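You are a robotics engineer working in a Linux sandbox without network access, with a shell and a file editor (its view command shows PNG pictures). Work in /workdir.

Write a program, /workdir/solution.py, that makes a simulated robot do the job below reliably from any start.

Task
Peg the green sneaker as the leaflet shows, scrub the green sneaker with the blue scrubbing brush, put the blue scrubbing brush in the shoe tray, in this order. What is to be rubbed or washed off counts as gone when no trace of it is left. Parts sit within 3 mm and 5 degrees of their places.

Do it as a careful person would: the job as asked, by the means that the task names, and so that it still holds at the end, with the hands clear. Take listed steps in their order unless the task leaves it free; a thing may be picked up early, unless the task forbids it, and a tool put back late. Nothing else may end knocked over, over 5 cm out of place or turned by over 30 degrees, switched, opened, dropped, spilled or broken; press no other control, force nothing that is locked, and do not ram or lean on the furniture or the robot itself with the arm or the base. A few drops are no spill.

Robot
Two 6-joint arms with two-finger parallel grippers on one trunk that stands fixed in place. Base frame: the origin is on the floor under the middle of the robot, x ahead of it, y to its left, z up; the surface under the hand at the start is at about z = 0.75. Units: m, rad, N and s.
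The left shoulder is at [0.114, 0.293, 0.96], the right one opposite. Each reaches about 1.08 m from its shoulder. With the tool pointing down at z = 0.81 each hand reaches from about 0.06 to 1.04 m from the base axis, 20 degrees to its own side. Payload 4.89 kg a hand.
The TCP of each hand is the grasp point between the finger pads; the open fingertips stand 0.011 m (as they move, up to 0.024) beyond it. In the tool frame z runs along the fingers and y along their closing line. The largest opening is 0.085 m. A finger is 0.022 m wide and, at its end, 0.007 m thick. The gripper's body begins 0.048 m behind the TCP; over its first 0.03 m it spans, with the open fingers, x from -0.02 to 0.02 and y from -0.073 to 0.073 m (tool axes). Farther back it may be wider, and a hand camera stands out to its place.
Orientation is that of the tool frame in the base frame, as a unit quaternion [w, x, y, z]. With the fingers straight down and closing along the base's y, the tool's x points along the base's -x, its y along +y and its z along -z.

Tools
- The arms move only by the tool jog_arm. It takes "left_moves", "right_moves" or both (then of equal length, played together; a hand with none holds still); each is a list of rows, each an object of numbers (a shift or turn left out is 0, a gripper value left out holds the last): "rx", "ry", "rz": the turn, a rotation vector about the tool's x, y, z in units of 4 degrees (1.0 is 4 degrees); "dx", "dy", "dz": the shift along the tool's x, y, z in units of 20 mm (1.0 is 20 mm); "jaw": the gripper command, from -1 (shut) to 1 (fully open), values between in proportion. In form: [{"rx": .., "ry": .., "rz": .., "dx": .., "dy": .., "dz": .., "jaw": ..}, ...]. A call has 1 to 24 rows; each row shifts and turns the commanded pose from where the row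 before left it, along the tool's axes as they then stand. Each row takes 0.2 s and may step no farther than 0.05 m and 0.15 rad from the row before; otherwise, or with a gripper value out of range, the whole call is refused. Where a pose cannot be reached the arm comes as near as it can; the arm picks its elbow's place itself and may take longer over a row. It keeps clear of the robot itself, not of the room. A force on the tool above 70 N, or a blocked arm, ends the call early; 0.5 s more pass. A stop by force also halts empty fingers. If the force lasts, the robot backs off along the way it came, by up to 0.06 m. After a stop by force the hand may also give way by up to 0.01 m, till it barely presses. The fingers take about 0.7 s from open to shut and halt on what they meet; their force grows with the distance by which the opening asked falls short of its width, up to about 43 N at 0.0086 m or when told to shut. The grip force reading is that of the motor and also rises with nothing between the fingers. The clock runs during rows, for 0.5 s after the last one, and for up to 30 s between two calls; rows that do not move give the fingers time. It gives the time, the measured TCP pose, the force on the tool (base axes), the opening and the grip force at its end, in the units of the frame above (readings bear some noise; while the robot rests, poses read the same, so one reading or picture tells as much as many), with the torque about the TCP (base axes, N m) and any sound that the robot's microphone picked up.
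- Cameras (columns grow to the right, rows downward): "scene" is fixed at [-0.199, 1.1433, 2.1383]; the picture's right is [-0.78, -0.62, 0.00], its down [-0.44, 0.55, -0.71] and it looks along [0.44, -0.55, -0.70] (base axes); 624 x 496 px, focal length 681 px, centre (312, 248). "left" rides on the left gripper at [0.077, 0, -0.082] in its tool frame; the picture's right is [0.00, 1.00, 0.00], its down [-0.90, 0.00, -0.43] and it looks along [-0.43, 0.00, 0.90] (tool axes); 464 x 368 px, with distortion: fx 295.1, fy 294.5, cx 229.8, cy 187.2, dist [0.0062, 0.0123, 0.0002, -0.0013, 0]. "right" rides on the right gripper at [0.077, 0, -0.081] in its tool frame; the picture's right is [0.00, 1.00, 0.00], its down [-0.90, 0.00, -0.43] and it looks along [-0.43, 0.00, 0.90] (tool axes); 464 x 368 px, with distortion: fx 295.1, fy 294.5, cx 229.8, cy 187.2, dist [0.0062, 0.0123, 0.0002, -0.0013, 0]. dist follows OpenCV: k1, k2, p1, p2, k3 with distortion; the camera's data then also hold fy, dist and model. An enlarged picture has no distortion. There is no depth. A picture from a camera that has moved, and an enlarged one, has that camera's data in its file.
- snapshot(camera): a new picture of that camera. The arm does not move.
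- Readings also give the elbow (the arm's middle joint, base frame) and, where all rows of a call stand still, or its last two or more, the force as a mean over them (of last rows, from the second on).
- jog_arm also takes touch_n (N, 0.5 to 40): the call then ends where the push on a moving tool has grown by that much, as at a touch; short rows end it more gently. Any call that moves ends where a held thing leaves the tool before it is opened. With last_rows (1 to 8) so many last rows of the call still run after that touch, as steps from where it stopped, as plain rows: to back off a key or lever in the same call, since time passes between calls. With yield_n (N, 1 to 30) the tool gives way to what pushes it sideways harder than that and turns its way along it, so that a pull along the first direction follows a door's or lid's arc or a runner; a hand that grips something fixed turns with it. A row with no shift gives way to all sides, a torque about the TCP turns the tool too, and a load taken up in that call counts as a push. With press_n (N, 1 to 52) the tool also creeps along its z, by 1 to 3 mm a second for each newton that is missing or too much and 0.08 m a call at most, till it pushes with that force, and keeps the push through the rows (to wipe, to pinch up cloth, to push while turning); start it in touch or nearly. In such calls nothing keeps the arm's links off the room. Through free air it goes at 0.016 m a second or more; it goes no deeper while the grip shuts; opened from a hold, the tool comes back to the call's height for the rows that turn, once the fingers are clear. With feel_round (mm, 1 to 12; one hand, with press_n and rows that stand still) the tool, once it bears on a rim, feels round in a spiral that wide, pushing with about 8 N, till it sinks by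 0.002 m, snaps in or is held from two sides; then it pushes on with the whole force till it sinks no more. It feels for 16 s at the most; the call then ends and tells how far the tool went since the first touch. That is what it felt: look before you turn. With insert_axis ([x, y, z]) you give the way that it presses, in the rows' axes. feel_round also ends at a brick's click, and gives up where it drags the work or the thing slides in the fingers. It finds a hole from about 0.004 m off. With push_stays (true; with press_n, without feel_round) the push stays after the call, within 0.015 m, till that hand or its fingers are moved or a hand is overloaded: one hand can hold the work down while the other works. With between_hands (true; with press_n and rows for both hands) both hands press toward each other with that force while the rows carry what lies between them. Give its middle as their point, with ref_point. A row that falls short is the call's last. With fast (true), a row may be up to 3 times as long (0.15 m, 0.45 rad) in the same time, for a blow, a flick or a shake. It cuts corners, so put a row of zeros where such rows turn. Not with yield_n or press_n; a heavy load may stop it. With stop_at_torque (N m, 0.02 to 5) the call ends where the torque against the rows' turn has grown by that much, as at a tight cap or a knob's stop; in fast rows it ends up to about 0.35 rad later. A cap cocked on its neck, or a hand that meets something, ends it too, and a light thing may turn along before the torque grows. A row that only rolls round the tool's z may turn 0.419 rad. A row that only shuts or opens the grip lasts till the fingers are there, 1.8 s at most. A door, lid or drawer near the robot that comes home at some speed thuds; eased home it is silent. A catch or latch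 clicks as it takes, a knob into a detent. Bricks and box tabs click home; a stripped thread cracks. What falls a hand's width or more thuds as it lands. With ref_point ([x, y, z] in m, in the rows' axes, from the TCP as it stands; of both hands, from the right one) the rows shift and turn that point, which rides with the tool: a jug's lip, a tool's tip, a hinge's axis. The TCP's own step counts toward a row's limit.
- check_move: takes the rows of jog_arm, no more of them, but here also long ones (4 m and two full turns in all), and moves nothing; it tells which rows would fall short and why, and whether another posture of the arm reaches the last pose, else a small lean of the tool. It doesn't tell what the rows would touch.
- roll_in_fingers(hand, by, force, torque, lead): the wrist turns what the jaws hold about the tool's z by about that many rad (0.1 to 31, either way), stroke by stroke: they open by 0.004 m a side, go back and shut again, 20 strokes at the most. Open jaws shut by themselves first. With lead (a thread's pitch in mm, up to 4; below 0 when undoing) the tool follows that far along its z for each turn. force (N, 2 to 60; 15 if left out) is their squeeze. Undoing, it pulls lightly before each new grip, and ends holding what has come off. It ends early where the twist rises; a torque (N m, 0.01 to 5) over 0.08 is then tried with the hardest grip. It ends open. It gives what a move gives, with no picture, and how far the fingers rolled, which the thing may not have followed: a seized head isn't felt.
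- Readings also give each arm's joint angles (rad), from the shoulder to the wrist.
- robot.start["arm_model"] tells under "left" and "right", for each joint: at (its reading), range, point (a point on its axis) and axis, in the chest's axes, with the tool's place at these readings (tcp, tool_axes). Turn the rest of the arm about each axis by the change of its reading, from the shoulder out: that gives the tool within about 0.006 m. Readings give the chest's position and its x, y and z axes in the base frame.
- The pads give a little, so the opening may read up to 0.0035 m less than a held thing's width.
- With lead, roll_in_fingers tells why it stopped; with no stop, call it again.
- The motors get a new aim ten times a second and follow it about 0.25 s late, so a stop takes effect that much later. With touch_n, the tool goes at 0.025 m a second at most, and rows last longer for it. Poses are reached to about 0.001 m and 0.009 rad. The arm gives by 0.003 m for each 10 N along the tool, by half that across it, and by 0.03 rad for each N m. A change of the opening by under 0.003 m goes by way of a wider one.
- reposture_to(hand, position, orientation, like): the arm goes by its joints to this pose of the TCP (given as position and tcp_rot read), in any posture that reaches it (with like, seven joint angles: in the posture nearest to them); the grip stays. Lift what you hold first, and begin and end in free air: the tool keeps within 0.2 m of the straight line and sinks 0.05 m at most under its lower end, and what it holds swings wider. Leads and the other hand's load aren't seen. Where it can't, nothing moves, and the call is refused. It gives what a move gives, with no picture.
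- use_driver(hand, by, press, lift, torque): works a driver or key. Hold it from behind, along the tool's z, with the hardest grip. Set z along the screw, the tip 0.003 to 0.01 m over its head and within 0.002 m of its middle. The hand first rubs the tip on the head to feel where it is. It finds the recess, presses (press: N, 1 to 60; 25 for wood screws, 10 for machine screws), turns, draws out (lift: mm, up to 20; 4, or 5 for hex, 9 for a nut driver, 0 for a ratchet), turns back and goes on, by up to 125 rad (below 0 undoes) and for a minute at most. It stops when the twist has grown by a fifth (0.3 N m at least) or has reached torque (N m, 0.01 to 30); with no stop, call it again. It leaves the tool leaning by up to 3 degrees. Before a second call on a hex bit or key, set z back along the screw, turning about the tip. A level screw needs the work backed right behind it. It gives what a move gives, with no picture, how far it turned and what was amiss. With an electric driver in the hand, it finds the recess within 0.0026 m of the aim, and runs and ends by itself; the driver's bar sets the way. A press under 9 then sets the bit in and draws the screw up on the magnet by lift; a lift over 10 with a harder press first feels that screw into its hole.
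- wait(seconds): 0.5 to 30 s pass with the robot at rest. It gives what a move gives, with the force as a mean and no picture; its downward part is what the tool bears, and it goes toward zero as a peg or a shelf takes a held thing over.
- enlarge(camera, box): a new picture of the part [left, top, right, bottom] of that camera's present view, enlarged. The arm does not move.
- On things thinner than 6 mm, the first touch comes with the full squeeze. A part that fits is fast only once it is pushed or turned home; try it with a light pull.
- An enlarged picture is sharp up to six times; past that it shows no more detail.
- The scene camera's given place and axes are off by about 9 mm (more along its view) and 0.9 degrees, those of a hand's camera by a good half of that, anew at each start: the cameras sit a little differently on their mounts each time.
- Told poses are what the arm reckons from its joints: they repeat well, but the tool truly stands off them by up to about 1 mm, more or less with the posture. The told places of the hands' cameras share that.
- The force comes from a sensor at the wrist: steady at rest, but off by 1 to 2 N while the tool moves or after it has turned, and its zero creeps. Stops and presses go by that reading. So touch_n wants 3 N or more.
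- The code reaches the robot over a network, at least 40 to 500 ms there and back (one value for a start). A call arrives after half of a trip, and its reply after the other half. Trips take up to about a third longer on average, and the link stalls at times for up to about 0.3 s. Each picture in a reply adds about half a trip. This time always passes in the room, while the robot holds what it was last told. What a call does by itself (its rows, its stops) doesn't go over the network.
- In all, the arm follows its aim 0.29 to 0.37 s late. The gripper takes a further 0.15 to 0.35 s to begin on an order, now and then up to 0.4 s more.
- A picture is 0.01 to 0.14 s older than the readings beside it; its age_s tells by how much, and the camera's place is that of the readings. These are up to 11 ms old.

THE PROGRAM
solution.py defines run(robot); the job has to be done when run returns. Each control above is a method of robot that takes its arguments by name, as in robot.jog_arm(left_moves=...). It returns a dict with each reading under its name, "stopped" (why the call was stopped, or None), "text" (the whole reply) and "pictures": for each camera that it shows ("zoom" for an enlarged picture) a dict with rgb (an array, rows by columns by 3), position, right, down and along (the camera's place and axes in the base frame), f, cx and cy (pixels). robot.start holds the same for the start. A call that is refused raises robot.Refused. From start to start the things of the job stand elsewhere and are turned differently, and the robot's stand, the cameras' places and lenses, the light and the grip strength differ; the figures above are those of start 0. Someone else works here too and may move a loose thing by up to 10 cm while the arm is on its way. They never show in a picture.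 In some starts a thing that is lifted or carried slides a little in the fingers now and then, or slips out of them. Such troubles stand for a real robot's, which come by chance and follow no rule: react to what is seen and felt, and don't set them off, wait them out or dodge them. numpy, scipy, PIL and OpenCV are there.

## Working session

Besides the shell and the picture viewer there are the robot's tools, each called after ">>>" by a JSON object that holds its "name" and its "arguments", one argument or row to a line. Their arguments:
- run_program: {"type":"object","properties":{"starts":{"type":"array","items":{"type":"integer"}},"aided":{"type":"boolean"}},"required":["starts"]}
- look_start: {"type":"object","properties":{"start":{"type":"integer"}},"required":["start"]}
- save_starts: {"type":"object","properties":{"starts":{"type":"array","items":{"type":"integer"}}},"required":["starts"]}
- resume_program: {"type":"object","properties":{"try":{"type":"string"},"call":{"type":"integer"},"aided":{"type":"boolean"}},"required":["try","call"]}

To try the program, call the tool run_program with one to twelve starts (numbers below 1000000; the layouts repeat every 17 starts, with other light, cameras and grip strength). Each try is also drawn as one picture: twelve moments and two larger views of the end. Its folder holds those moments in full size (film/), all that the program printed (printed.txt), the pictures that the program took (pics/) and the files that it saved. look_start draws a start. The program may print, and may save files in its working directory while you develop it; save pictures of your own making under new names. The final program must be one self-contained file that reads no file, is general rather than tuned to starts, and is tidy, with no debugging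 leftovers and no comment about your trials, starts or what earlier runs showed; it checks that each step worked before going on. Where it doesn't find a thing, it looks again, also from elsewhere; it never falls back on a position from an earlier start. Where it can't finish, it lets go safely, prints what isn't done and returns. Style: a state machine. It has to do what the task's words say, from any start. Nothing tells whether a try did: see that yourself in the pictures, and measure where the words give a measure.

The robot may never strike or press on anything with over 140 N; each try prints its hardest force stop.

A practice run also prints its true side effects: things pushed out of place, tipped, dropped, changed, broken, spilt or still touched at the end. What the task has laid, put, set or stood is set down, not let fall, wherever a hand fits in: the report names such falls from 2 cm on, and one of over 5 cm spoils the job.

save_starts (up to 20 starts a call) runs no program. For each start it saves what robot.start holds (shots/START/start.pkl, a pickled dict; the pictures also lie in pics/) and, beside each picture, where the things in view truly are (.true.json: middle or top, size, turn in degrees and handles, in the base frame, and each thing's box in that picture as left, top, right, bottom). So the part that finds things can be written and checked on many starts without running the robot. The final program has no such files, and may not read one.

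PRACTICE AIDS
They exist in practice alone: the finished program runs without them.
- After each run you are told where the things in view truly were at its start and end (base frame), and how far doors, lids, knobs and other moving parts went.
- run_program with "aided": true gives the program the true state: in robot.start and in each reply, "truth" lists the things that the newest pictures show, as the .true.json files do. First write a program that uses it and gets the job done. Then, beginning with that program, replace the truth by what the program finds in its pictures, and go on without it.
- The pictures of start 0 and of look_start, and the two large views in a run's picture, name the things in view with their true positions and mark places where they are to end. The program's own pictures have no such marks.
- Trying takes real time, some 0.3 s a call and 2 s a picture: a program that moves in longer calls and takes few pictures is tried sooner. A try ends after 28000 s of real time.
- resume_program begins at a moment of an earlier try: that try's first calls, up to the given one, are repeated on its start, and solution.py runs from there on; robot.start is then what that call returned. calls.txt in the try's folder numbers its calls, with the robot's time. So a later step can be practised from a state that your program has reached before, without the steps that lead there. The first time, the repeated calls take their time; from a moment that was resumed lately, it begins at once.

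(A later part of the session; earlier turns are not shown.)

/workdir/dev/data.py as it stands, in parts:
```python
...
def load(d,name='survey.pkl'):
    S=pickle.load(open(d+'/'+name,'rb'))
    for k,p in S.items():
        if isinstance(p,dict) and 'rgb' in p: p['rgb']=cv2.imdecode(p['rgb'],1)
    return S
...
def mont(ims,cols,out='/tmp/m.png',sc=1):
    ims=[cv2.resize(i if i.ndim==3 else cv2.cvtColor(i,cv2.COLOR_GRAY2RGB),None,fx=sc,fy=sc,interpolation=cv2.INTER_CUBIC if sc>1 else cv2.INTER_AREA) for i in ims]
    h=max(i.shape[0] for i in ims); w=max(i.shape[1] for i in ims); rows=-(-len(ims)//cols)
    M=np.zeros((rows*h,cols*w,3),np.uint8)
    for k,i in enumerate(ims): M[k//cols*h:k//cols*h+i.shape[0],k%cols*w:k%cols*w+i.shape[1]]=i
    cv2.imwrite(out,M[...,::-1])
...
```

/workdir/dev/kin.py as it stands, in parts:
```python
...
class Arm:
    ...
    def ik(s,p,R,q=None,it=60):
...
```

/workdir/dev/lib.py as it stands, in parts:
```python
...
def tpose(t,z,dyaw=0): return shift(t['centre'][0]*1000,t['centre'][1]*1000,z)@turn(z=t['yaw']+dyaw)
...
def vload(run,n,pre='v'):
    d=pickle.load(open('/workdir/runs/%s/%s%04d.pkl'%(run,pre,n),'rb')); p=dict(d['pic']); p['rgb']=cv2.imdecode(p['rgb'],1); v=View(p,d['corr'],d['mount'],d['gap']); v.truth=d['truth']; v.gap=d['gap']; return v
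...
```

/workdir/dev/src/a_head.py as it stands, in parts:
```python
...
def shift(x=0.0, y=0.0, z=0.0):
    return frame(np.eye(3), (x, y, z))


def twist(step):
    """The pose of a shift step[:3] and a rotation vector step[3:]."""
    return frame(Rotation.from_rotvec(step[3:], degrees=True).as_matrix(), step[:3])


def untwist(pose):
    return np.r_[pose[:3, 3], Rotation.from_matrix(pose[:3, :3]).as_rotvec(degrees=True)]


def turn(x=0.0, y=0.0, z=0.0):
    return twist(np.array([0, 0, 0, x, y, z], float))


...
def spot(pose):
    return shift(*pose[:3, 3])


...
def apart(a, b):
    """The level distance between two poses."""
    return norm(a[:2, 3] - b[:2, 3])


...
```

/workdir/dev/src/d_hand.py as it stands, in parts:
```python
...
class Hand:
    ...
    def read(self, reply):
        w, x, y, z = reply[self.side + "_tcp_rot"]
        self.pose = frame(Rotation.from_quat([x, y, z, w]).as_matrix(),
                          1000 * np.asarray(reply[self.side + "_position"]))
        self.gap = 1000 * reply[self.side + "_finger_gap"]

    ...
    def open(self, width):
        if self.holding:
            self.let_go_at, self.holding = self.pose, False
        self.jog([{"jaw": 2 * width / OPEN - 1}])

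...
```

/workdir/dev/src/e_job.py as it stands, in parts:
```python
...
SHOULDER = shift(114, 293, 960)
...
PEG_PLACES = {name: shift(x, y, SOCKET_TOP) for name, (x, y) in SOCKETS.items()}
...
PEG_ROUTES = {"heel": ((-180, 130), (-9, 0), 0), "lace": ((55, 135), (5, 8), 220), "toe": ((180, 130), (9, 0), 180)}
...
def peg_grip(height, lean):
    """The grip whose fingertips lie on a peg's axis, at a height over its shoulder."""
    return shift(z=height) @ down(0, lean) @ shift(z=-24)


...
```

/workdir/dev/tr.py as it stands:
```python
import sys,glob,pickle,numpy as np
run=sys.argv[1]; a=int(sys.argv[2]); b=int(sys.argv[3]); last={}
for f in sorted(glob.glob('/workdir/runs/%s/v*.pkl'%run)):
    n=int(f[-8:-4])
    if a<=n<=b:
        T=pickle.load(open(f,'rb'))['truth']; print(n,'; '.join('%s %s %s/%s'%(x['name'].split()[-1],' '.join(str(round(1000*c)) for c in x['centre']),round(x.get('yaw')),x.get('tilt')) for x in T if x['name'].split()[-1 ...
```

```bash
cd /workdir/dev; cat > st <<'E'
#!/bin/bash
# st RUN : states in one line
awk '/STATE/{printf "%s:%s ", $1,$4} /SETBACK|FORCED/{$2="";printf "[%s] ", $0} END{print "t="$2}' /workdir/runs/$1/log.txt
E
chmod +x st; for s in 28 36 43 45; do ./st 024_start$s; echo; done; W=165 ./lg 024_start45 195 320 | grep -v "fit.*q 0\.[0-4]" | awk '!/jog l/ || /press|touch/' | head -90
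```

```text
0:survey 19:check_bars 21:take_bar 30:set_bar 38:check_bars 40:take_bar 52:take_bar 61:set_bar 69:check_bars 71:check_sneaker 73:take_sneaker 80:lay_sneaker 91:check_sneaker 93:check_pegs 95:take_peg 107:set_peg 118:check_pegs 120:take_peg 132:set_peg 143:check_pegs 145:take_peg 157:set_peg 168:check_pegs 170:take_brush 190:hand_over 202:scrub 263:inspect 275:stow [287  SETBACK what was looked for wasn't seen] 289:stow [301  SETBACK what was looked for wasn't seen] 303:stow [315  SETBACK what was looked for wasn't seen] t=529.2

0:survey 17:check_bars 19:take_bar 28:set_bar 36:check_bars 38:take_bar 50:take_bar 59:set_bar 67:check_bars 69:check_sneaker 71:take_sneaker 78:lay_sneaker 87:check_sneaker 89:take_sneaker 96:lay_sneaker 101:check_sneaker 103:check_pegs 105:take_peg 119:set_peg 130:check_pegs 132:take_peg 145:set_peg [147  SETBACK the left hand can't get where it has to] 149:set_peg [151  SETBACK the left hand can't get where it has to] 153:set_peg [155  SETBACK the left hand can't get where it has to] t=230.6

0:survey 19:check_bars 21:take_bar 30:set_bar 38:check_bars 40:take_bar 52:take_bar 61:set_bar 69:check_bars 71:check_sneaker 75:take_sneaker 82:lay_sneaker 91:check_sneaker 93:take_sneaker 100:lay_sneaker 105:check_sneaker 107:check_pegs 109:take_peg 121:set_peg 132:check_pegs 134:take_peg 146:set_peg 157:check_pegs 159:take_peg 171:set_peg 182:check_pegs 184:take_brush 204:hand_over 216:scrub 276:inspect 288:stow [300  SETBACK what was looked for wasn't seen] 302:stow [314  SETBACK what was looked for wasn't seen] 316:stow [328  SETBACK what was looked for wasn't seen] t=615.9

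0:survey 17:check_bars 19:take_bar 28:set_bar [29  SETBACK the left hand lost what it held] 32:check_bars 34:retrieve_bar 47:take_bar 56:set_bar 64:check_bars 66:take_bar 78:take_bar 87:set_bar 95:check_bars 97:check_sneaker 99:take_sneaker 106:lay_sneaker 117:check_sneaker 119:check_pegs 121:take_peg 133:set_peg 144:check_pegs 146:take_peg 158:set_peg 169:check_pegs 171:take_peg 183:set_peg 194:check_pegs 196:take_brush 216:hand_over 228:scrub 288:inspect 300:stow t=585.7

 196 354.4 fit PEG (533.1 -87.5 774.9 | yaw -89.9 tilt 0.2) q 0.72 d [-0.5 0.3 1.7 0. 0.1 -0. ]
 196 354.4 fit PEG (633.7 72.3 772.7 | yaw -89.9 tilt 0.6) q 0.54 d [-0.8 1.3 -1. -0. 0.6 -0. ]
 196 354.4 fit PEG (566.4 239.9 774.0 | yaw -89.9 tilt 0.4) q 0.78 d [-1.1 1.8 0.3 0.2 -0.3 0. ]
 196 354.4 STATE take_brush
 198 357.7 jog r 2 [ 534.4 -420.7 1145.2] F [0.0,-0.5,-1.0] M [0.04,0.0,0.02] gap 0.0853 0.0 
 200 360.6 jog r 8 [ 549.8 -457.7 995.7] F [1.1,0.9,-0.8] M [-0.15,0.24,0.05] gap 0.0853 0.0 
 202 363.6 jog r 8 [ 491.6 -420.9 965.1] F [1.1,-0.1,-1.3] M [0.05,0.08,0.02] gap 0.0853 0.1 
 204 366.6 jog r 8 [ 544.2 -376.5 1013.3] F [-0.8,-1.9,0.0] M [0.31,-0.19,0.03] gap 0.0853 0.1 
 206 369.5 jog r 8 [ 607.3 -421.4 1066. ] F [-0.2,0.0,-0.2] M [-0.03,-0.02,0.03] gap 0.0853 0.0 
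 208 371.4 jog r 1 [ 586.3 -420.1 1028.3] F [0.4,-0.7,-0.1] M [0.08,0.07,0.02] gap 0.0853 0.1 
 209 371.4 fit BRUSH_UP (596.2 -421.7 750.3 | yaw -85.5 tilt 0.0) q 0.80 d [-1.3 -0.8 0.3 0. 0. 1.5]
 209 371.4 fit BRUSH_UP (603.5 -506.0 750.1 | yaw 95.5 tilt 0.0) q 0.55 d [ 0.9 -0.6 0.1 -0. 0. -0.5]
 209 371.4 fit BRUSH_UP (602.1 -496.9 750.1 | yaw 94.6 tilt 0.0) q 0.56 d [-25.9 -5.1 0.1 -0. -0. 4.6]
 210 373.8 jog r 1 0.05882352941176472 [ 586.1 -420.2 1028.5] F [0.2,-0.2,-0.4] M [0.02,0.04,0.02] gap 0.0452 0.0 
 211 377.5 jog r 14 [ 596.6 -431.4 885. ] F [1.1,1.6,-0.8] M [-0.27,0.27,0.03] gap 0.0452 0.0 
 212 377.5 fit BRUSH_UP (594.9 -421.6 749.9 | yaw -85.5 tilt 0.0) q 0.80 d [-0.2 -1.3 -0.4 -0. 0. -0. ]
 213 379.9 jog r 5 [ 595.8 -431.8 809.9] F [0.9,1.5,-0.3] M [-0.27,0.25,0.03] gap 0.0452 0.0 
 214 382.2 jog r 7 {'touch_n': 5} [ 596.1 -432.2 775.1] F [-0.3,0.3,-0.5] M [-0.03,-0.04,0.0] gap 0.0452 0.1 
 215 384.5 jog r 1 -1.0 [ 596.1 -432.2 775.2] F [-0.1,0.0,0.3] M [0.04,-0.01,0.0] gap 0.0225 42.7 
 216 386.0 jog r 3 [ 595.8 -431.9 814.6] F [0.1,-0.2,-1.4] M [0.03,0.01,-0.01] gap 0.0225 42.7 
 216 386.0 STATE hand_over
 217 391.6 jog r 23 [ 529.8 -330.8 1039.9] F [-0.7,-1.8,-1.1] M [0.34,-0.22,-0.02] gap 0.022 42.4 
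 218 395.9 jog r 17 [ 530.3 -331.2 1039.8] F [-1.0,-0.9,-2.0] M [0.29,-0.09,-0.11] gap 0.022 43.3 
 221 401.3 fit BRUSH_DOWN (544.4 -335.0 1037.7 | yaw -175.6 tilt 70.1) q 0.85 d [-4.4 -0.5 -0.2 0.1 4.4 0.6]
 221 401.3 fit BRUSH_DOWN (544.2 -337.2 1037.3 | yaw -176.6 tilt 70.9) q 0.81 d [-9.3 -0.1 1.1 1. 15.4 0.4]
 221 401.3 fit BRUSH_DOWN (544.2 -333.4 1037.9 | yaw -175.0 tilt 69.1) q 0.83 d [ 0.9 -0.9 -1. -0.9 -7. 0.7]
 221 401.3 fit BRUSH_DOWN (545.0 -335.0 1037.6 | yaw -175.3 tilt 69.7) q 0.81 d [ 7.1 -0.6 -0.2 -0.3 4.7 0.7]
 221 401.3 fit BRUSH_DOWN (544.7 -337.6 1037.1 | yaw -176.0 tilt 70.9) q 0.84 d [ 2.1 -0.2 0.9 1. 16.1 0.4]
 221 401.3 fit BRUSH_DOWN (551.4 -331.6 1038.9 | yaw -166.4 tilt 70.8) q 0.57 d [ 5.5 -0.5 -0.5 0.2 2.2 0.8]
 221 401.3 fit BRUSH_DOWN (543.9 -335.1 1038.0 | yaw -176.5 tilt 70.8) q 0.85 d [-15.8 -0.2 -0.1 0.8 3.5 0.5]
 221 401.3 fit BRUSH_DOWN (541.3 -336.6 1037.0 | yaw 177.0 tilt 69.7) q 0.68 d [-18.3 -0.6 1. -0.2 8.5 0.9]
 221 401.3 fit BRUSH_DOWN (543.9 -333.4 1038.0 | yaw -175.3 tilt 69.4) q 0.82 d [-10.8 -0.8 -0.9 -0.7 -7.3 0.7]
 223 405.7 jog l 6 {'touch_n': 4} [ 619.9 -289.8 1053.1] F [0.6,-0.2,1.0] M [0.13,0.05,-0.09] gap 0.0705 0.0 
 225 410.0 jog r 1 0.17647058823529416 [ 529.6 -330.9 1039.5] F [-1.0,-0.8,-1.0] M [0.2,-0.11,-0.14] gap 0.0495 0.1 
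 226 411.5 jog r 3 [ 530. -396.9 1016.3] F [-1.2,-0.4,-1.6] M [0.32,-0.09,-0.17] gap 0.0495 0.0 
 228 418.6 jog r 14 [ 479.5 -399.9 1080.3] F [-1.1,-1.7,-0.5] M [0.32,-0.29,-0.04] gap 0.0495 0.0 
 228 418.6 STATE scrub
 230 420.8 in_hand BRUSH_DOWN (470.6 -66.7 884.2 | yaw -179.4 tilt 28.0) q 0.90 of 10 slid [-3.5 -0.1 -6.4 0.4 5.5 0.3]
 232 427.0 jog l 17 {'press_n': 3.0} [544.3 88.2 910.1] F [2.8,-2.9,0.7] M [0.35,0.23,-0.13] gap 0.0467 41.9 
 234 429.7 in_hand BRUSH_DOWN (478.4 -74.9 895.2 | yaw -173.6 tilt 32.0) q 0.94 of 10 slid [-0. -0.1 -0.7 -0.3 0.4 0.1]
 236 435.9 jog l 16 {'press_n': 3.0} [583.2 84.9 906.2] F [3.0,-5.0,4.3] M [0.33,0.27,-0.13] gap 0.0467 42.4 
 238 438.6 in_hand BRUSH_DOWN (468.3 -68.8 884.3 | yaw -177.5 tilt 29.2) q 0.90 of 10 slid [-0.9 0.1 -3.7 -0.1 1.6 0. ]
 240 444.8 jog l 17 {'press_n': 3.0} [545.2 87.6 911. ] F [2.7,-3.2,4.5] M [0.32,0.15,-0.11] gap 0.0467 42.4 
 242 447.6 in_hand BRUSH_DOWN (478.6 -75.8 894.7 | yaw -172.9 tilt 32.5) q 0.92 of 10 slid [ 0.1 -0.1 1. -0.1 -0.3 0. ]
 244 453.6 jog l 16 {'press_n': 3.0} [583.2 85.1 906.5] F [4.0,-6.1,5.6] M [0.36,0.24,-0.18] gap 0.0467 42.0 
 246 456.2 in_hand BRUSH_DOWN (468.2 -70.9 889.1 | yaw -176.8 tilt 29.1) q 0.91 of 10 slid [ 0.2 -0.1 0.5 0. -0.4 -0.1]
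 248 462.5 jog l 17 {'press_n': 3.0} [544.6 88. 910.6] F [3.4,-2.9,4.1] M [0.33,0.17,-0.14] gap 0.0467 41.7 
 250 465.3 in_hand BRUSH_DOWN (478.3 -75.3 895.2 | yaw -173.4 tilt 32.5) q 0.92 of 10 slid [ 0.2 -0.1 0.2 -0.2 0.2 0. ]
 252 471.5 jog l 16 {'press_n': 3.0} [585.1 85.3 906.2] F [3.5,-6.0,4.8] M [0.41,0.27,-0.17] gap 0.0467 42.0 
 254 474.1 in_hand BRUSH_DOWN (467.1 -68.9 884.7 | yaw -177.7 tilt 29.5) q 0.91 of 10 slid [-0.7 0.1 -3.5 -0.2 1.7 0. ]
 256 480.3 jog l 17 {'press_n': 3.0} [545.3 88. 911.2] F [2.7,-3.2,4.5] M [0.38,0.19,-0.16] gap 0.0467 42.3 
 258 483.0 in_hand BRUSH_DOWN (478.0 -76.3 894.1 | yaw -172.9 tilt 32.4) q 0.89 of 10 slid [-0.1 -0.1 0.9 -0. -0.2 0.1]
 260 489.9 jog l 16 {'press_n': 3.0} [584.3 84.7 906.1] F [3.8,-5.7,3.9] M [0.33,0.22,-0.16] gap 0.0467 42.4 
 262 492.4 in_hand BRUSH_DOWN (464.9 77.7 891.8 | yaw 179.1 tilt 12.8) q 0.98 of 10 slid [-0.7 0.1 -3.4 0.2 1.5 -0.2]
 264 497.1 jog l 7 {'touch_n': 3} [546.3 80.5 911.4] F [0.8,-0.1,0.8] M [0.02,0.04,0.01] gap 0.0467 42.0 row 7 (left touch 
 265 502.8 jog l 24 {'press_n': 3.0} [546.8 134.3 903.5] F [0.2,-0.8,2.8] M [-0.02,-0.17,0.0] gap 0.0467 42.8 
 266 508.0 jog l 21 {'press_n': 3.0} [546.2 194.1 893.3] F [0.6,-0.6,3.8] M [-0.08,-0.04,-0.04] gap 0.0467 42.4 
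 269 511.4 in_hand BRUSH_DOWN (505.4 85.0 907.7 | yaw 178.2 tilt 13.9) q 0.99 of 10 slid [-0.6 -0. -0.1 0.3 1.1 -0. ]
 271 515.3 jog l 7 {'touch_n': 3} [587.8 83.4 904.6] F [0.8,-0.4,0.5] M [-0.02,0.01,-0.03] gap 0.0467 42.2 row 6 (left touch 
 272 520.9 jog l 24 {'press_n': 3.0} [580.3 142.1 901.3] F [0.5,0.0,1.8] M [-0.12,0.01,-0.02] gap 0.0467 41.8 
 273 523.3 jog l 7 {'press_n': 3.0} [578.5 141.3 900.4] F [0.2,1.1,2.3] M [0.03,-0.13,0.02] gap 0.0467 42.1 
 276 526.3 in_hand BRUSH_DOWN (466.6 181.6 876.8 | yaw 179.0 tilt 10.6) q 0.89 of 10 slid [-0.7 -0. -2.2 0.4 2.4 -0.1]
 278 530.2 jog l 7 {'touch_n': 3} [548.1 182.6 894.6] F [0.0,0.4,-0.2] M [-0.06,-0.04,0.0] gap 0.0467 41.9 row 6 (left touch 
 279 536.0 jog l 24 {'press_n': 3.0} [550.4 222.7 880.2] F [4.1,4.1,5.4] M [-0.13,-0.05,0.01] gap 0.0467 42.0 
 283 540.5 in_hand BRUSH_DOWN (541.0 163.8 875.0 | yaw 179.7 tilt 10.4) q 0.91 of 10 slid [-3.7 -0.5 -8.3 0.7 5.4 -0.5]
 285 544.2 jog l 7 {'touch_n': 3} [620.4 165.3 900. ] F [-0.5,-0.8,0.0] M [0.09,-0.09,-0.03] gap 0.0467 42.4 row 5 (left touch 
 286 550.0 jog l 24 {'press_n': 3.0} [620.2 225. 874.7] F [2.5,5.3,6.9] M [0.05,-0.04,-0.03] gap 0.0467 43.0 
 287 551.7 jog l 4 {'press_n': 3.0} [620.1 224.7 874.7] F [2.1,5.1,5.8] M [0.08,-0.06,-0.03] gap 0.0467 42.5 
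 288 553.0 STATE inspect
 300 564.9 STATE stow
 302 569.3 fit TRAY (638.0 401.4 750.1 | yaw 0.2 tilt 0.0) q 0.60 d [-0.4 -6.6 0.1 -0. -0. -2.8]
 302 569.3 fit TRAY (550.0 401.1 750.1 | yaw 0.2 tilt 0.0) q 0.51 d [-0.2 -2.9 0.1 -0. -0. -2.8]
 302 569.3 fit TRAY (662.0 401.5 750.1 | yaw -179.8 tilt 0.0) q 0.59 d [-0.1 2.5 0.1 0. 0. 3.2]
 302 569.3 fit TRAY (590.0 401.3 750.1 | yaw -179.8 tilt 0.0) q 0.55 d [-0.3 6.7 0.1 0. 0. 3.2]
 304 573.6 in_hand BRUSH_DOWN (639.7 401.7 794.5 | yaw -180.0 tilt 5.9) q 0.97 of 10 slid [-2.1 -0.1 -8.5 0. 5.8 -0.2]
 306 577.9 jog l 10 {'touch_n': 3} [723.8 400.2 797.8] F [0.2,-0.4,0.5] M [0.01,0.0,-0.02] gap 0.0467 42.8 row 8 (left touch 
 310 583.2 fit BRUSH_DOWN (636.2 401.9 750.2 | yaw 179.4 tilt 0.1) q 0.88 d [ 1.8 -0.5 0.2 0. 0.1 -0.7]
 310 583.2 fit BRUSH_DOWN (636.2 401.9 750.2 | yaw 179.4 tilt 0.1) q 0.88 d [ 1.8 -0.5 0.2 0. 0.1 -0.6]
 310 583.2 fit BRUSH_DOWN (563.2 402.6 750.0 | yaw -0.6 tilt 0.0) q 0.65 d [-2.7 1.3 -0. -0. -0. -3.6]
 311 585.7 END
```

```bash
cd /workdir/dev && for s in 43 28; do python tr.py 024_start$s 72 290 sneaker tray | awk '{k=$0; sub(/^[0-9]+/,"",k); if (k!=p && k!=" ") print; p=k}' | head -24; grep "in_hand" ../runs/024_start$s/log.txt | grep -v BAR | sed 's/  */ /g' | cut -c1-140; done; W=220 ./lg 024_start36 140 150 | grep -v "fit PEG"
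```

```text
73 sneaker 593 520 804 -1/89; tray 593 519 756 -91/0
75 sneaker 593 520 804 -1/89
78 sneaker 593 520 804 -1/89; tray 593 519 756 -91/0
85 sneaker 563 159 841 -89/91
93 sneaker 550 159 821 -93/90
101 sneaker 552 158 836 -93/92
107 sneaker 547 166 822 -90/89
124 sneaker 547 166 822 -90/89; tray 582 491 756 -95/0
134 sneaker 547 166 822 -90/89
230 sneaker 547 167 822 -91/89
246 sneaker 546 167 822 -91/89
250 sneaker 546 167 822 -91/89; tray 582 491 756 -95/0
257 sneaker 545 168 822 -91/89
264 sneaker 545 167 822 -91/89; tray 582 491 756 -95/0
270 sneaker 545 167 822 -90/89; tray 582 491 756 -95/0
278 sneaker 545 166 822 -91/89
290 sneaker 545 166 822 -91/89; tray 582 491 756 -95/0
 85 160.5 in_hand SNEAKER (561.4 148.8 792.5 | yaw -89.4 tilt 11.6) q 0.82 of 6 slid [ 16.6 0.1 -35.6 -1.3 -11.6 0.8]
 101 191.6 in_hand SNEAKER (549.9 157.2 786.6 | yaw -92.0 tilt 2.3) q 0.80 of 3 slid [-0.1 0.4 -5.3 -2.1 -0.5 1.1]
 124 231.9 in_hand PEG (527.4 339.4 819.5 | yaw -90.2 tilt 0.3) q 1.00 of 3 slid [-0.2 -0. -1.6 -0.2 -0.3 -0. ]
 129 240.2 in_hand PEG (527.9 329.5 774.8 | yaw -89.6 tilt 0.3) q 1.00 of 3 slid [ 0.1 -0. 0.5 -0.1 -0.2 -0. ]
 149 276.8 in_hand PEG (602.8 157.6 821.6 | yaw 130.2 tilt 0.6) q 1.00 of 3 slid [ 0.7 -0.1 0.3 -0. 0.1 0. ]
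 154 285.0 in_hand PEG (594.7 162.7 773.0 | yaw 130.1 tilt 0.3) q 1.00 of 3 slid [ 1. 0.1 -1.1 -0.1 0.3 0. ]
 174 323.1 in_hand PEG (494.5 -5.8 822.1 | yaw 89.6 tilt 0.2) q 1.00 of 3 slid [-0.1 0.1 0.7 -0.1 -0.2 -0. ]
 179 331.3 in_hand PEG (495.6 2.8 774.3 | yaw 90.1 tilt 0.4) q 1.00 of 3 slid [ 0.6 0.1 0.3 -0. -0.5 -0. ]
 218 409.8 in_hand BRUSH_DOWN (429.6 20.4 885.1 | yaw -179.1 tilt 27.2) q 0.91 of 10 slid [-0.5 -0.9 -5.1 1. 4.6 -0.7]
 222 419.2 in_hand BRUSH_DOWN (440.7 15.0 893.4 | yaw -173.7 tilt 31.5) q 0.96 of 10 slid [-0.6 -0.2 -3.6 -0.2 1.6 -0.1]
 226 428.2 in_hand BRUSH_DOWN (433.0 20.5 885.3 | yaw -178.1 tilt 28.8) q 0.91 of 10 slid [-1.3 -0.3 -4. -0.2 3.3 -0.2]
 230 437.6 in_hand BRUSH_DOWN (442.1 15.0 896.0 | yaw -173.4 tilt 32.2) q 0.94 of 10 slid [-0.2 -0.2 -0.6 -0.3 0.7 -0.1]
 234 446.6 in_hand BRUSH_DOWN (431.6 21.2 882.8 | yaw -178.6 tilt 28.4) q 0.93 of 10 slid [-1.6 -0.2 -6.1 -0.1 4.4 -0.1]
 238 456.0 in_hand BRUSH_DOWN (441.0 14.8 894.7 | yaw -173.6 tilt 31.9) q 0.95 of 10 slid [-0.4 -0.2 -1.2 -0.3 1.1 -0. ]
 242 465.0 in_hand BRUSH_DOWN (433.9 21.4 880.9 | yaw -179.1 tilt 28.4) q 0.91 of 10 slid [-3.6 -0. -7. -0.2 5.6 0.1]
 246 474.4 in_hand BRUSH_DOWN (441.9 18.0 887.6 | yaw -175.6 tilt 30.0) q 0.94 of 10 slid [-3. -0.1 -7.2 0.1 4.9 -0.2]
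 250 482.7 in_hand BRUSH_DOWN (427.2 166.4 888.7 | yaw -179.7 tilt 13.4) q 0.97 of 10 slid [-1.5 -0.1 -5.2 0.1 3.5 -0.1]
 257 501.4 in_hand BRUSH_DOWN (465.6 174.4 901.8 | yaw 178.4 tilt 11.1) q 0.99 of 10 slid [-1.7 -0.1 -7. 0.3 4.8 -0.3]
 264 517.0 in_hand BRUSH_DOWN (429.4 268.8 871.8 | yaw -179.2 tilt 11.5) q 0.95 of 10 slid [-2.9 0. -7.4 0.1 5.9 0.1]
 270 531.0 in_hand BRUSH_DOWN (499.2 253.8 879.7 | yaw 180.0 tilt 8.5) q 0.98 of 10 slid [-1.5 0.1 -2.6 0. 2.2 0.1]
73 sneaker 652 401 804 180/89; tray 651 402 756 90/0
85 sneaker 600 74 872 -88/93
93 sneaker 585 74 822 -91/89
110 sneaker 585 74 822 -91/89; tray 652 400 756 90/0
120 sneaker 585 74 822 -91/89
140 sneaker 585 74 822 -91/89; tray 652 400 756 90/0
145 sneaker 585 74 822 -91/89
152 sneaker 585 74 822 -91/89; tray 652 400 756 90/0
160 sneaker 585 74 822 -91/89
173 sneaker 585 74 822 -91/89; tray 652 400 756 90/0
175 sneaker 585 74 822 -91/89
236 sneaker 585 74 822 -91/89; tray 652 400 756 90/0
243 sneaker 585 74 822 -90/89; tray 652 400 756 90/0
265 sneaker 585 73 822 -90/89; tray 652 400 756 90/0
268 sneaker 585 73 822 -90/89
271 sneaker 585 73 822 -90/89; tray 652 400 756 90/0
274 sneaker 585 73 822 -90/89
277 sneaker 585 73 822 -90/89; tray 652 400 756 90/0
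279 sneaker 585 73 822 -90/89
281 sneaker 585 73 822 -90/89; tray 652 400 756 90/0
283 sneaker 585 73 822 -90/89
285 sneaker 585 73 822 -90/89; tray 652 400 756 90/0
 85 154.1 in_hand SNEAKER (598.5 73.1 823.8 | yaw -88.5 tilt 2.5) q 0.83 of 3 slid [ 0.2 -0.6 -6.3 -2.1 -0.4 1.5]
 110 193.2 in_hand PEG (564.8 247.5 822.8 | yaw -90.0 tilt 0.1) q 1.00 of 3 slid [-0.5 0.3 1.1 -0.1 0.1 -0. ]
 115 200.5 in_hand PEG (564.7 238.3 775.2 | yaw -90.0 tilt 0.1) q 1.00 of 3 slid [-0.1 0. 0.5 -0. -0. 0. ]
 135 233.1 in_hand PEG (640.0 65.4 821.4 | yaw 130.3 tilt 0.5) q 1.00 of 3 slid [ 0.2 0.1 0.5 -0.2 0.5 -0. ]
 140 240.3 in_hand PEG (632.3 70.6 773.7 | yaw 130.2 tilt 0.4) q 1.00 of 3 slid [ 0.4 0. -0.8 -0.1 0.4 0. ]
 160 273.6 in_hand PEG (532.8 -97.4 823.7 | yaw 90.2 tilt 0.3) q 1.00 of 3 slid [ 0.1 0.3 1.6 -0.1 -0.1 -0. ]
 165 280.8 in_hand PEG (532.6 -89.1 774.9 | yaw 89.9 tilt 0.4) q 1.00 of 3 slid [ 0.3 -0. -0.1 -0.1 -0.2 -0. ]
 204 352.5 in_hand BRUSH_DOWN (469.7 -68.5 885.0 | yaw -179.6 tilt 27.2) q 0.92 of 10 slid [-2.2 -0.9 -6.4 1. 4.5 -0.7]
 208 361.0 in_hand BRUSH_DOWN (479.5 -74.8 893.4 | yaw -174.2 tilt 31.4) q 0.98 of 10 slid [-0.8 -0.2 -3.9 -0.3 2.1 0. ]
 212 369.2 in_hand BRUSH_DOWN (469.1 -72.9 890.6 | yaw -176.4 tilt 29.5) q 0.93 of 10 slid [ 0.2 -0.1 1.1 -0.2 -0.7 -0.1]
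 216 377.9 in_hand BRUSH_DOWN (479.0 -75.9 893.8 | yaw -173.9 tilt 31.4) q 0.95 of 10 slid [-0.5 0. -3.4 -0.3 2. 0.2]
 220 386.2 in_hand BRUSH_DOWN (468.8 -74.3 891.7 | yaw -176.4 tilt 29.3) q 0.93 of 10 slid [ 0.4 -0.1 1.9 -0.1 -1. -0.1]
 224 394.9 in_hand BRUSH_DOWN (480.2 -78.0 897.7 | yaw -172.8 tilt 32.6) q 0.94 of 10 slid [-0. -0.1 1. -0.2 -0.6 0. ]
 228 403.1 in_hand BRUSH_DOWN (468.8 -72.9 890.3 | yaw -176.5 tilt 29.4) q 0.94 of 10 slid [ 0.3 -0.1 0.8 -0.1 -0.4 -0.1]
 232 411.8 in_hand BRUSH_DOWN (479.1 -76.6 896.3 | yaw -173.0 tilt 32.4) q 0.96 of 10 slid [-0. -0. 0.2 -0.2 -0.1 0.1]
 236 419.2 in_hand BRUSH_DOWN (463.5 76.0 897.6 | yaw 179.1 tilt 13.2) q 0.91 of 10 slid [ 0.1 0. 0.4 0.1 -0.2 -0.1]
 243 436.8 in_hand BRUSH_DOWN (506.2 83.6 901.3 | yaw 178.4 tilt 10.5) q 1.00 of 10 slid [-2.6 -0. -6.9 0.2 4.9 -0. ]
 250 451.0 in_hand BRUSH_DOWN (468.0 177.8 872.3 | yaw -179.5 tilt 11.7) q 0.86 of 10 slid [-3. -0. -7.4 0.2 6. -0.1]
 257 464.6 in_hand BRUSH_DOWN (540.1 162.0 875.7 | yaw -179.9 tilt 9.2) q 0.97 of 10 slid [-2. -0.1 -7.1 -0. 4.7 -0.1]
 141 211.4 jog l 2 [933.9 70.6 888.3] F [-0.9,-2.2,-1.5] M [0.25,-0.11,0.02] gap 0.0364 0.0 
 142 214.2 jog l 9 {'touch_n': 5} [934.1 70.9 845.7] F [-0.6,0.1,0.1] M [-0.03,-0.07,0.0] gap 0.0364 0.0 
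 143 215.5 jog l 1 -1.0 [934.1 70.9 845.7] F [-0.4,-0.2,0.1] M [0.01,-0.04,0.0] gap 0.0216 37.9 
 144 217.0 jog l 4 [934.1 70.6 871.3] F [0.3,0.2,-0.9] M [-0.05,0.02,-0.05] gap 0.0216 38.2 
 145 218.3 jog l 3 [884. 70.6 893.1] F [0.1,0.1,-0.9] M [0.0,0.0,-0.01] gap 0.0216 37.4 
 145 218.3 STATE set_peg
 146 222.6 jog l 24 [815.4 -44.9 890.3] F [-2.3,-2.1,-3.1] M [0.28,-0.24,-0.09] gap 0.0216 37.9 
 147 223.5 jog l 7 [812.4 -46.9 890.5] F [-2.5,-2.2,-2.6] M [0.28,-0.26,-0.09] gap 0.0216 37.5 
 147 223.5 SETBACK the left hand can't get where it has to
 148 224.4 jog r 1 [ 479.6 -400.5 1080.4] F [0.4,-0.1,0.4] M [0.01,0.07,-0.01] gap 0.0852 0.0 
 149 225.2 jog l 1 [812.4 -46.9 890.4] F [-2.5,-1.9,-2.8] M [0.25,-0.26,-0.1] gap 0.0216 38.1 
 149 225.2 STATE set_peg
 150 226.1 jog l 6 [809.4 -50.3 890.5] F [-2.9,-2.1,-2.4] M [0.25,-0.31,-0.12] gap 0.0216 38.2 
```

```bash
cd /workdir/dev && ./py <<'E'
ims=[]
for r in ('024_start28','024_start43','024_start45'):
    Z=sorted(glob.glob('/workdir/runs/%s/z*.pkl'%r))
    ims+=[cv2.resize(vload(r,int(f[-8:-4]),'z').rgb,(400,317)) for f in Z]
print(vload(r,int(Z[0][-8:-4]),'z').rgb.shape)
mont(ims,4)
E
```

```text
(374, 464, 3)
```

View /tmp/m.png

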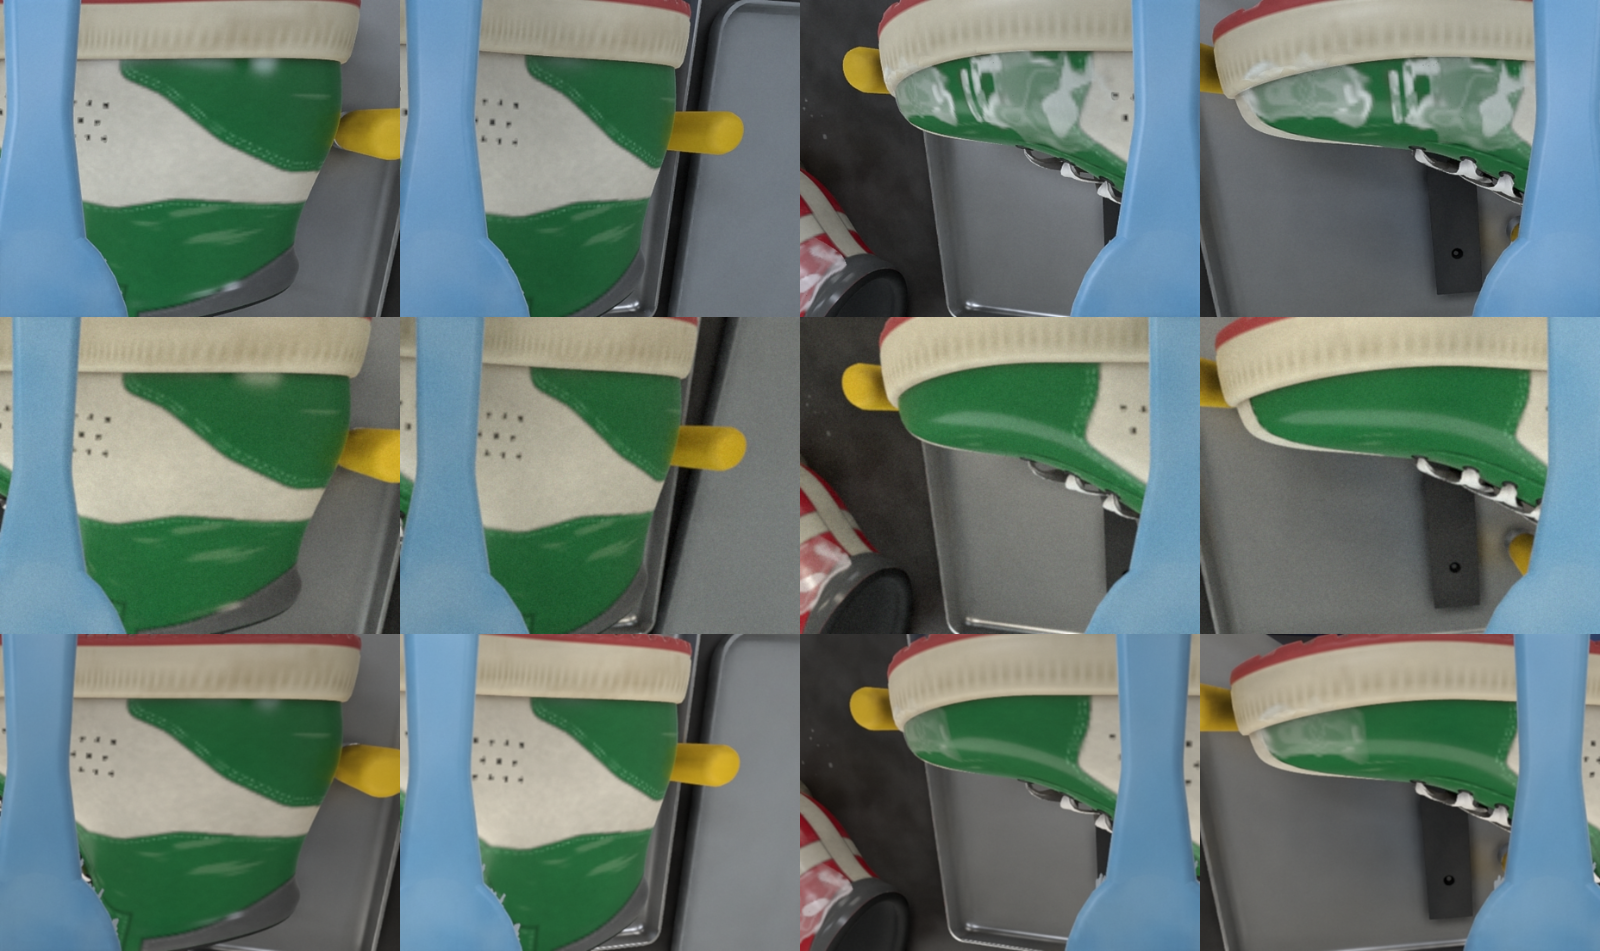

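```bash
cd /workdir/dev && cat > reach.py <<'E'
from lib import *
exec(open('src/e_job.py').read())
import json
from kin import Arm
ST=pickle.load(open('/workdir/shots/0/start.pkl','rb')); L=Arm(ST,'left'); R=Arm(ST,'right')
def layout(k):
    T=[]
    for f in glob.glob('/workdir/shots/%d/pics/*.true.json'%k):
        j=json.load(open(f)); T+=j if isinstance(j,list) else j.get('things',[])
    get=lambda n:list({tuple(t['centre']):t for t in T if t['name']==n and 'centre' in t}.values())
    return get
def path_ok(poses,arm=L,q=None):
    worst=0; marg=9
    for i,(a,b) in enumerate(zip(poses[:1]+poses,poses)):
        w=untwist(inv(a)@b); n=int(max(norm(w[:3])/30,norm(w[3:])/12))+1
        for s in np.arange(1,n+1)/n:
            P=a@twist(w*s); q,e=arm.ik(P[:3,3]/1000,P[:3,:3],q); worst=max(worst,e); marg=min(marg,abs(q[3]))
    return round(1000*worst),round(marg,2),q
E
cat > _r.py <<'E'
from reach import *
print(np.round(L.rng,2).tolist())
for k in range(17):
    g=layout(k); c=g('scrubbing cradle'); P=g('holding peg')
    if not c or len(P)<3: print(k,'missing',len(c),len(P)); continue
    C=tpose(c[0],750); P=sorted([tpose(p,776) for p in P],key=lambda p:-apart(p,SHOULDER)); out=[]
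    for name,peg in zip(('heel','toe','lace'),P):
        h=turn(z=np.degrees(np.arctan2(*(peg-SHOULDER)[1::-1,3])))
        for lean in (0,10,20,28):
            G=peg_grip(46 if name=='lace' else 34,lean)
            if path_ok([shift(15,0,z)@spot(peg)@h@G for z in (55,0)])[0]<1: break
        by,aside,side=PEG_ROUTES[name]; place=C@PEG_PLACES[name]@turn(z=side); beside=C@shift(*aside,48)@inv(C)@place
        s=shift(-50,0,48)@spot(peg)@h@G
        r=path_ok([s,spot(C@shift(*by,71))@h@G,beside@G,place@G]); out.append((name,lean,r[0],r[1],round(r[2][6],1)))
    print(k,C[:2,3],[round(apart(p,SHOULDER)) for p in P],out)
E
python _r.py
```

```text
[[-2.97, 2.97], [-1.66, 1.95], [0.0, 0.0], [0.03, 2.86], [-1.15, 4.76], [-2.97, 2.97], [-3.05, 3.05]]
0 [615. 115.] [798, 784, 774] [('heel', 0, 0, np.float64(0.87), np.float64(-1.6)), ('toe', 0, 0, np.float64(0.84), np.float64(2.1)), ('lace', 0, 0, np.float64(1.08), np.float64(2.5))]
1 [597. 117.] [785, 776, 773] [('heel', 0, 0, np.float64(0.94), np.float64(-1.6)), ('toe', 0, 0, np.float64(0.93), np.float64(2.1)), ('lace', 0, 0, np.float64(1.09), np.float64(2.6))]
2 [656. -26.] [872, 853, 838] [('heel', 20, 0, np.float64(0.88), np.float64(-1.5)), ('toe', 20, 0, np.float64(0.45), np.float64(2.3)), ('lace', 10, 0, np.float64(0.77), np.float64(2.7))]
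3 [660. 119.] [834, 826, 823] [('heel', 10, 0, np.float64(0.95), np.float64(-1.6)), ('toe', 10, 0, np.float64(0.89), np.float64(2.2)), ('lace', 0, 0, np.float64(0.83), np.float64(2.5))]
4 [565.  15.] [761, 742, 729] [('heel', 0, 0, np.float64(0.98), np.float64(-1.4)), ('toe', 0, 0, np.float64(0.68), np.float64(2.3)), ('lace', 0, 0, np.float64(1.09), np.float64(2.7))]
5 [565.  15.] [769, 748, 731] [('heel', 0, 0, np.float64(0.94), np.float64(-1.4)), ('toe', 0, 0, np.float64(0.68), np.float64(2.3)), ('lace', 0, 0, np.float64(1.09), np.float64(2.7))]
6 [615. -35.] [819, 795, 775] [('heel', 10, 0, np.float64(0.91), np.float64(-1.4)), ('toe', 0, 223, np.float64(0.03), np.float64(2.3)), ('lace', 0, 0, np.float64(0.7), np.float64(2.7))]
7 [615.  65.] [801, 787, 779] [('heel', 0, 0, np.float64(0.81), np.float64(-1.5)), ('toe', 0, 0, np.float64(0.64), np.float64(2.2)), ('lace', 0, 0, np.float64(1.02), np.float64(2.6))]
8 [615.  65.] [796, 783, 775] [('heel', 0, 0, np.float64(0.84), np.float64(-1.5)), ('toe', 0, 0, np.float64(0.64), np.float64(2.2)), ('lace', 0, 0, np.float64(1.02), np.float64(2.6))]
9 [551. 167.] [739, 734, 733] [('heel', 0, 0, np.float64(1.19), np.float64(-1.7)), ('toe', 0, 0, np.float64(1.24), np.float64(2.1)), ('lace', 0, 0, np.float64(1.25), np.float64(2.5))]
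10 [665.  15.] [855, 839, 829] [('heel', 20, 0, np.float64(1.01), np.float64(-1.5)), ('toe', 10, 0, np.float64(0.38), np.float64(2.3)), ('lace', 10, 0, np.float64(0.87), np.float64(2.7))]
11 [588.  75.] [781, 771, 767] [('heel', 0, 0, np.float64(0.92), np.float64(-1.5)), ('toe', 0, 0, np.float64(0.83), np.float64(2.2)), ('lace', 0, 0, np.float64(1.08), np.float64(2.6))]
12 [557. 119.] [736, 727, 723] [('heel', 0, 0, np.float64(1.17), np.float64(-1.5)), ('toe', 0, 0, np.float64(1.09), np.float64(2.2)), ('lace', 0, 0, np.float64(1.3), np.float64(2.6))]
13 [615.  15.] [803, 789, 780] [('heel', 10, 0, np.float64(1.02), np.float64(-1.5)), ('toe', 0, 0, np.float64(0.31), np.float64(2.2)), ('lace', 0, 0, np.float64(0.88), np.float64(2.7))]
14 [592.  16.] [782, 766, 754] [('heel', 0, 0, np.float64(0.87), np.float64(-1.4)), ('toe', 0, 0, np.float64(0.52), np.float64(2.3)), ('lace', 0, 0, np.float64(0.99), np.float64(2.7))]
15 [665. 165.] [826, 824, 822] [('heel', 0, 0, np.float64(0.87), np.float64(-1.6)), ('toe', 10, 0, np.float64(1.0), np.float64(2.1)), ('lace', 0, 0, np.float64(0.82), np.float64(2.5))]
16 [614. 117.] [769, 761, 757] [('heel', 0, 0, np.float64(1.02), np.float64(-1.6)), ('toe', 0, 0, np.float64(0.85), np.float64(2.1)), ('lace', 0, 0, np.float64(1.15), np.float64(2.5))]
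```

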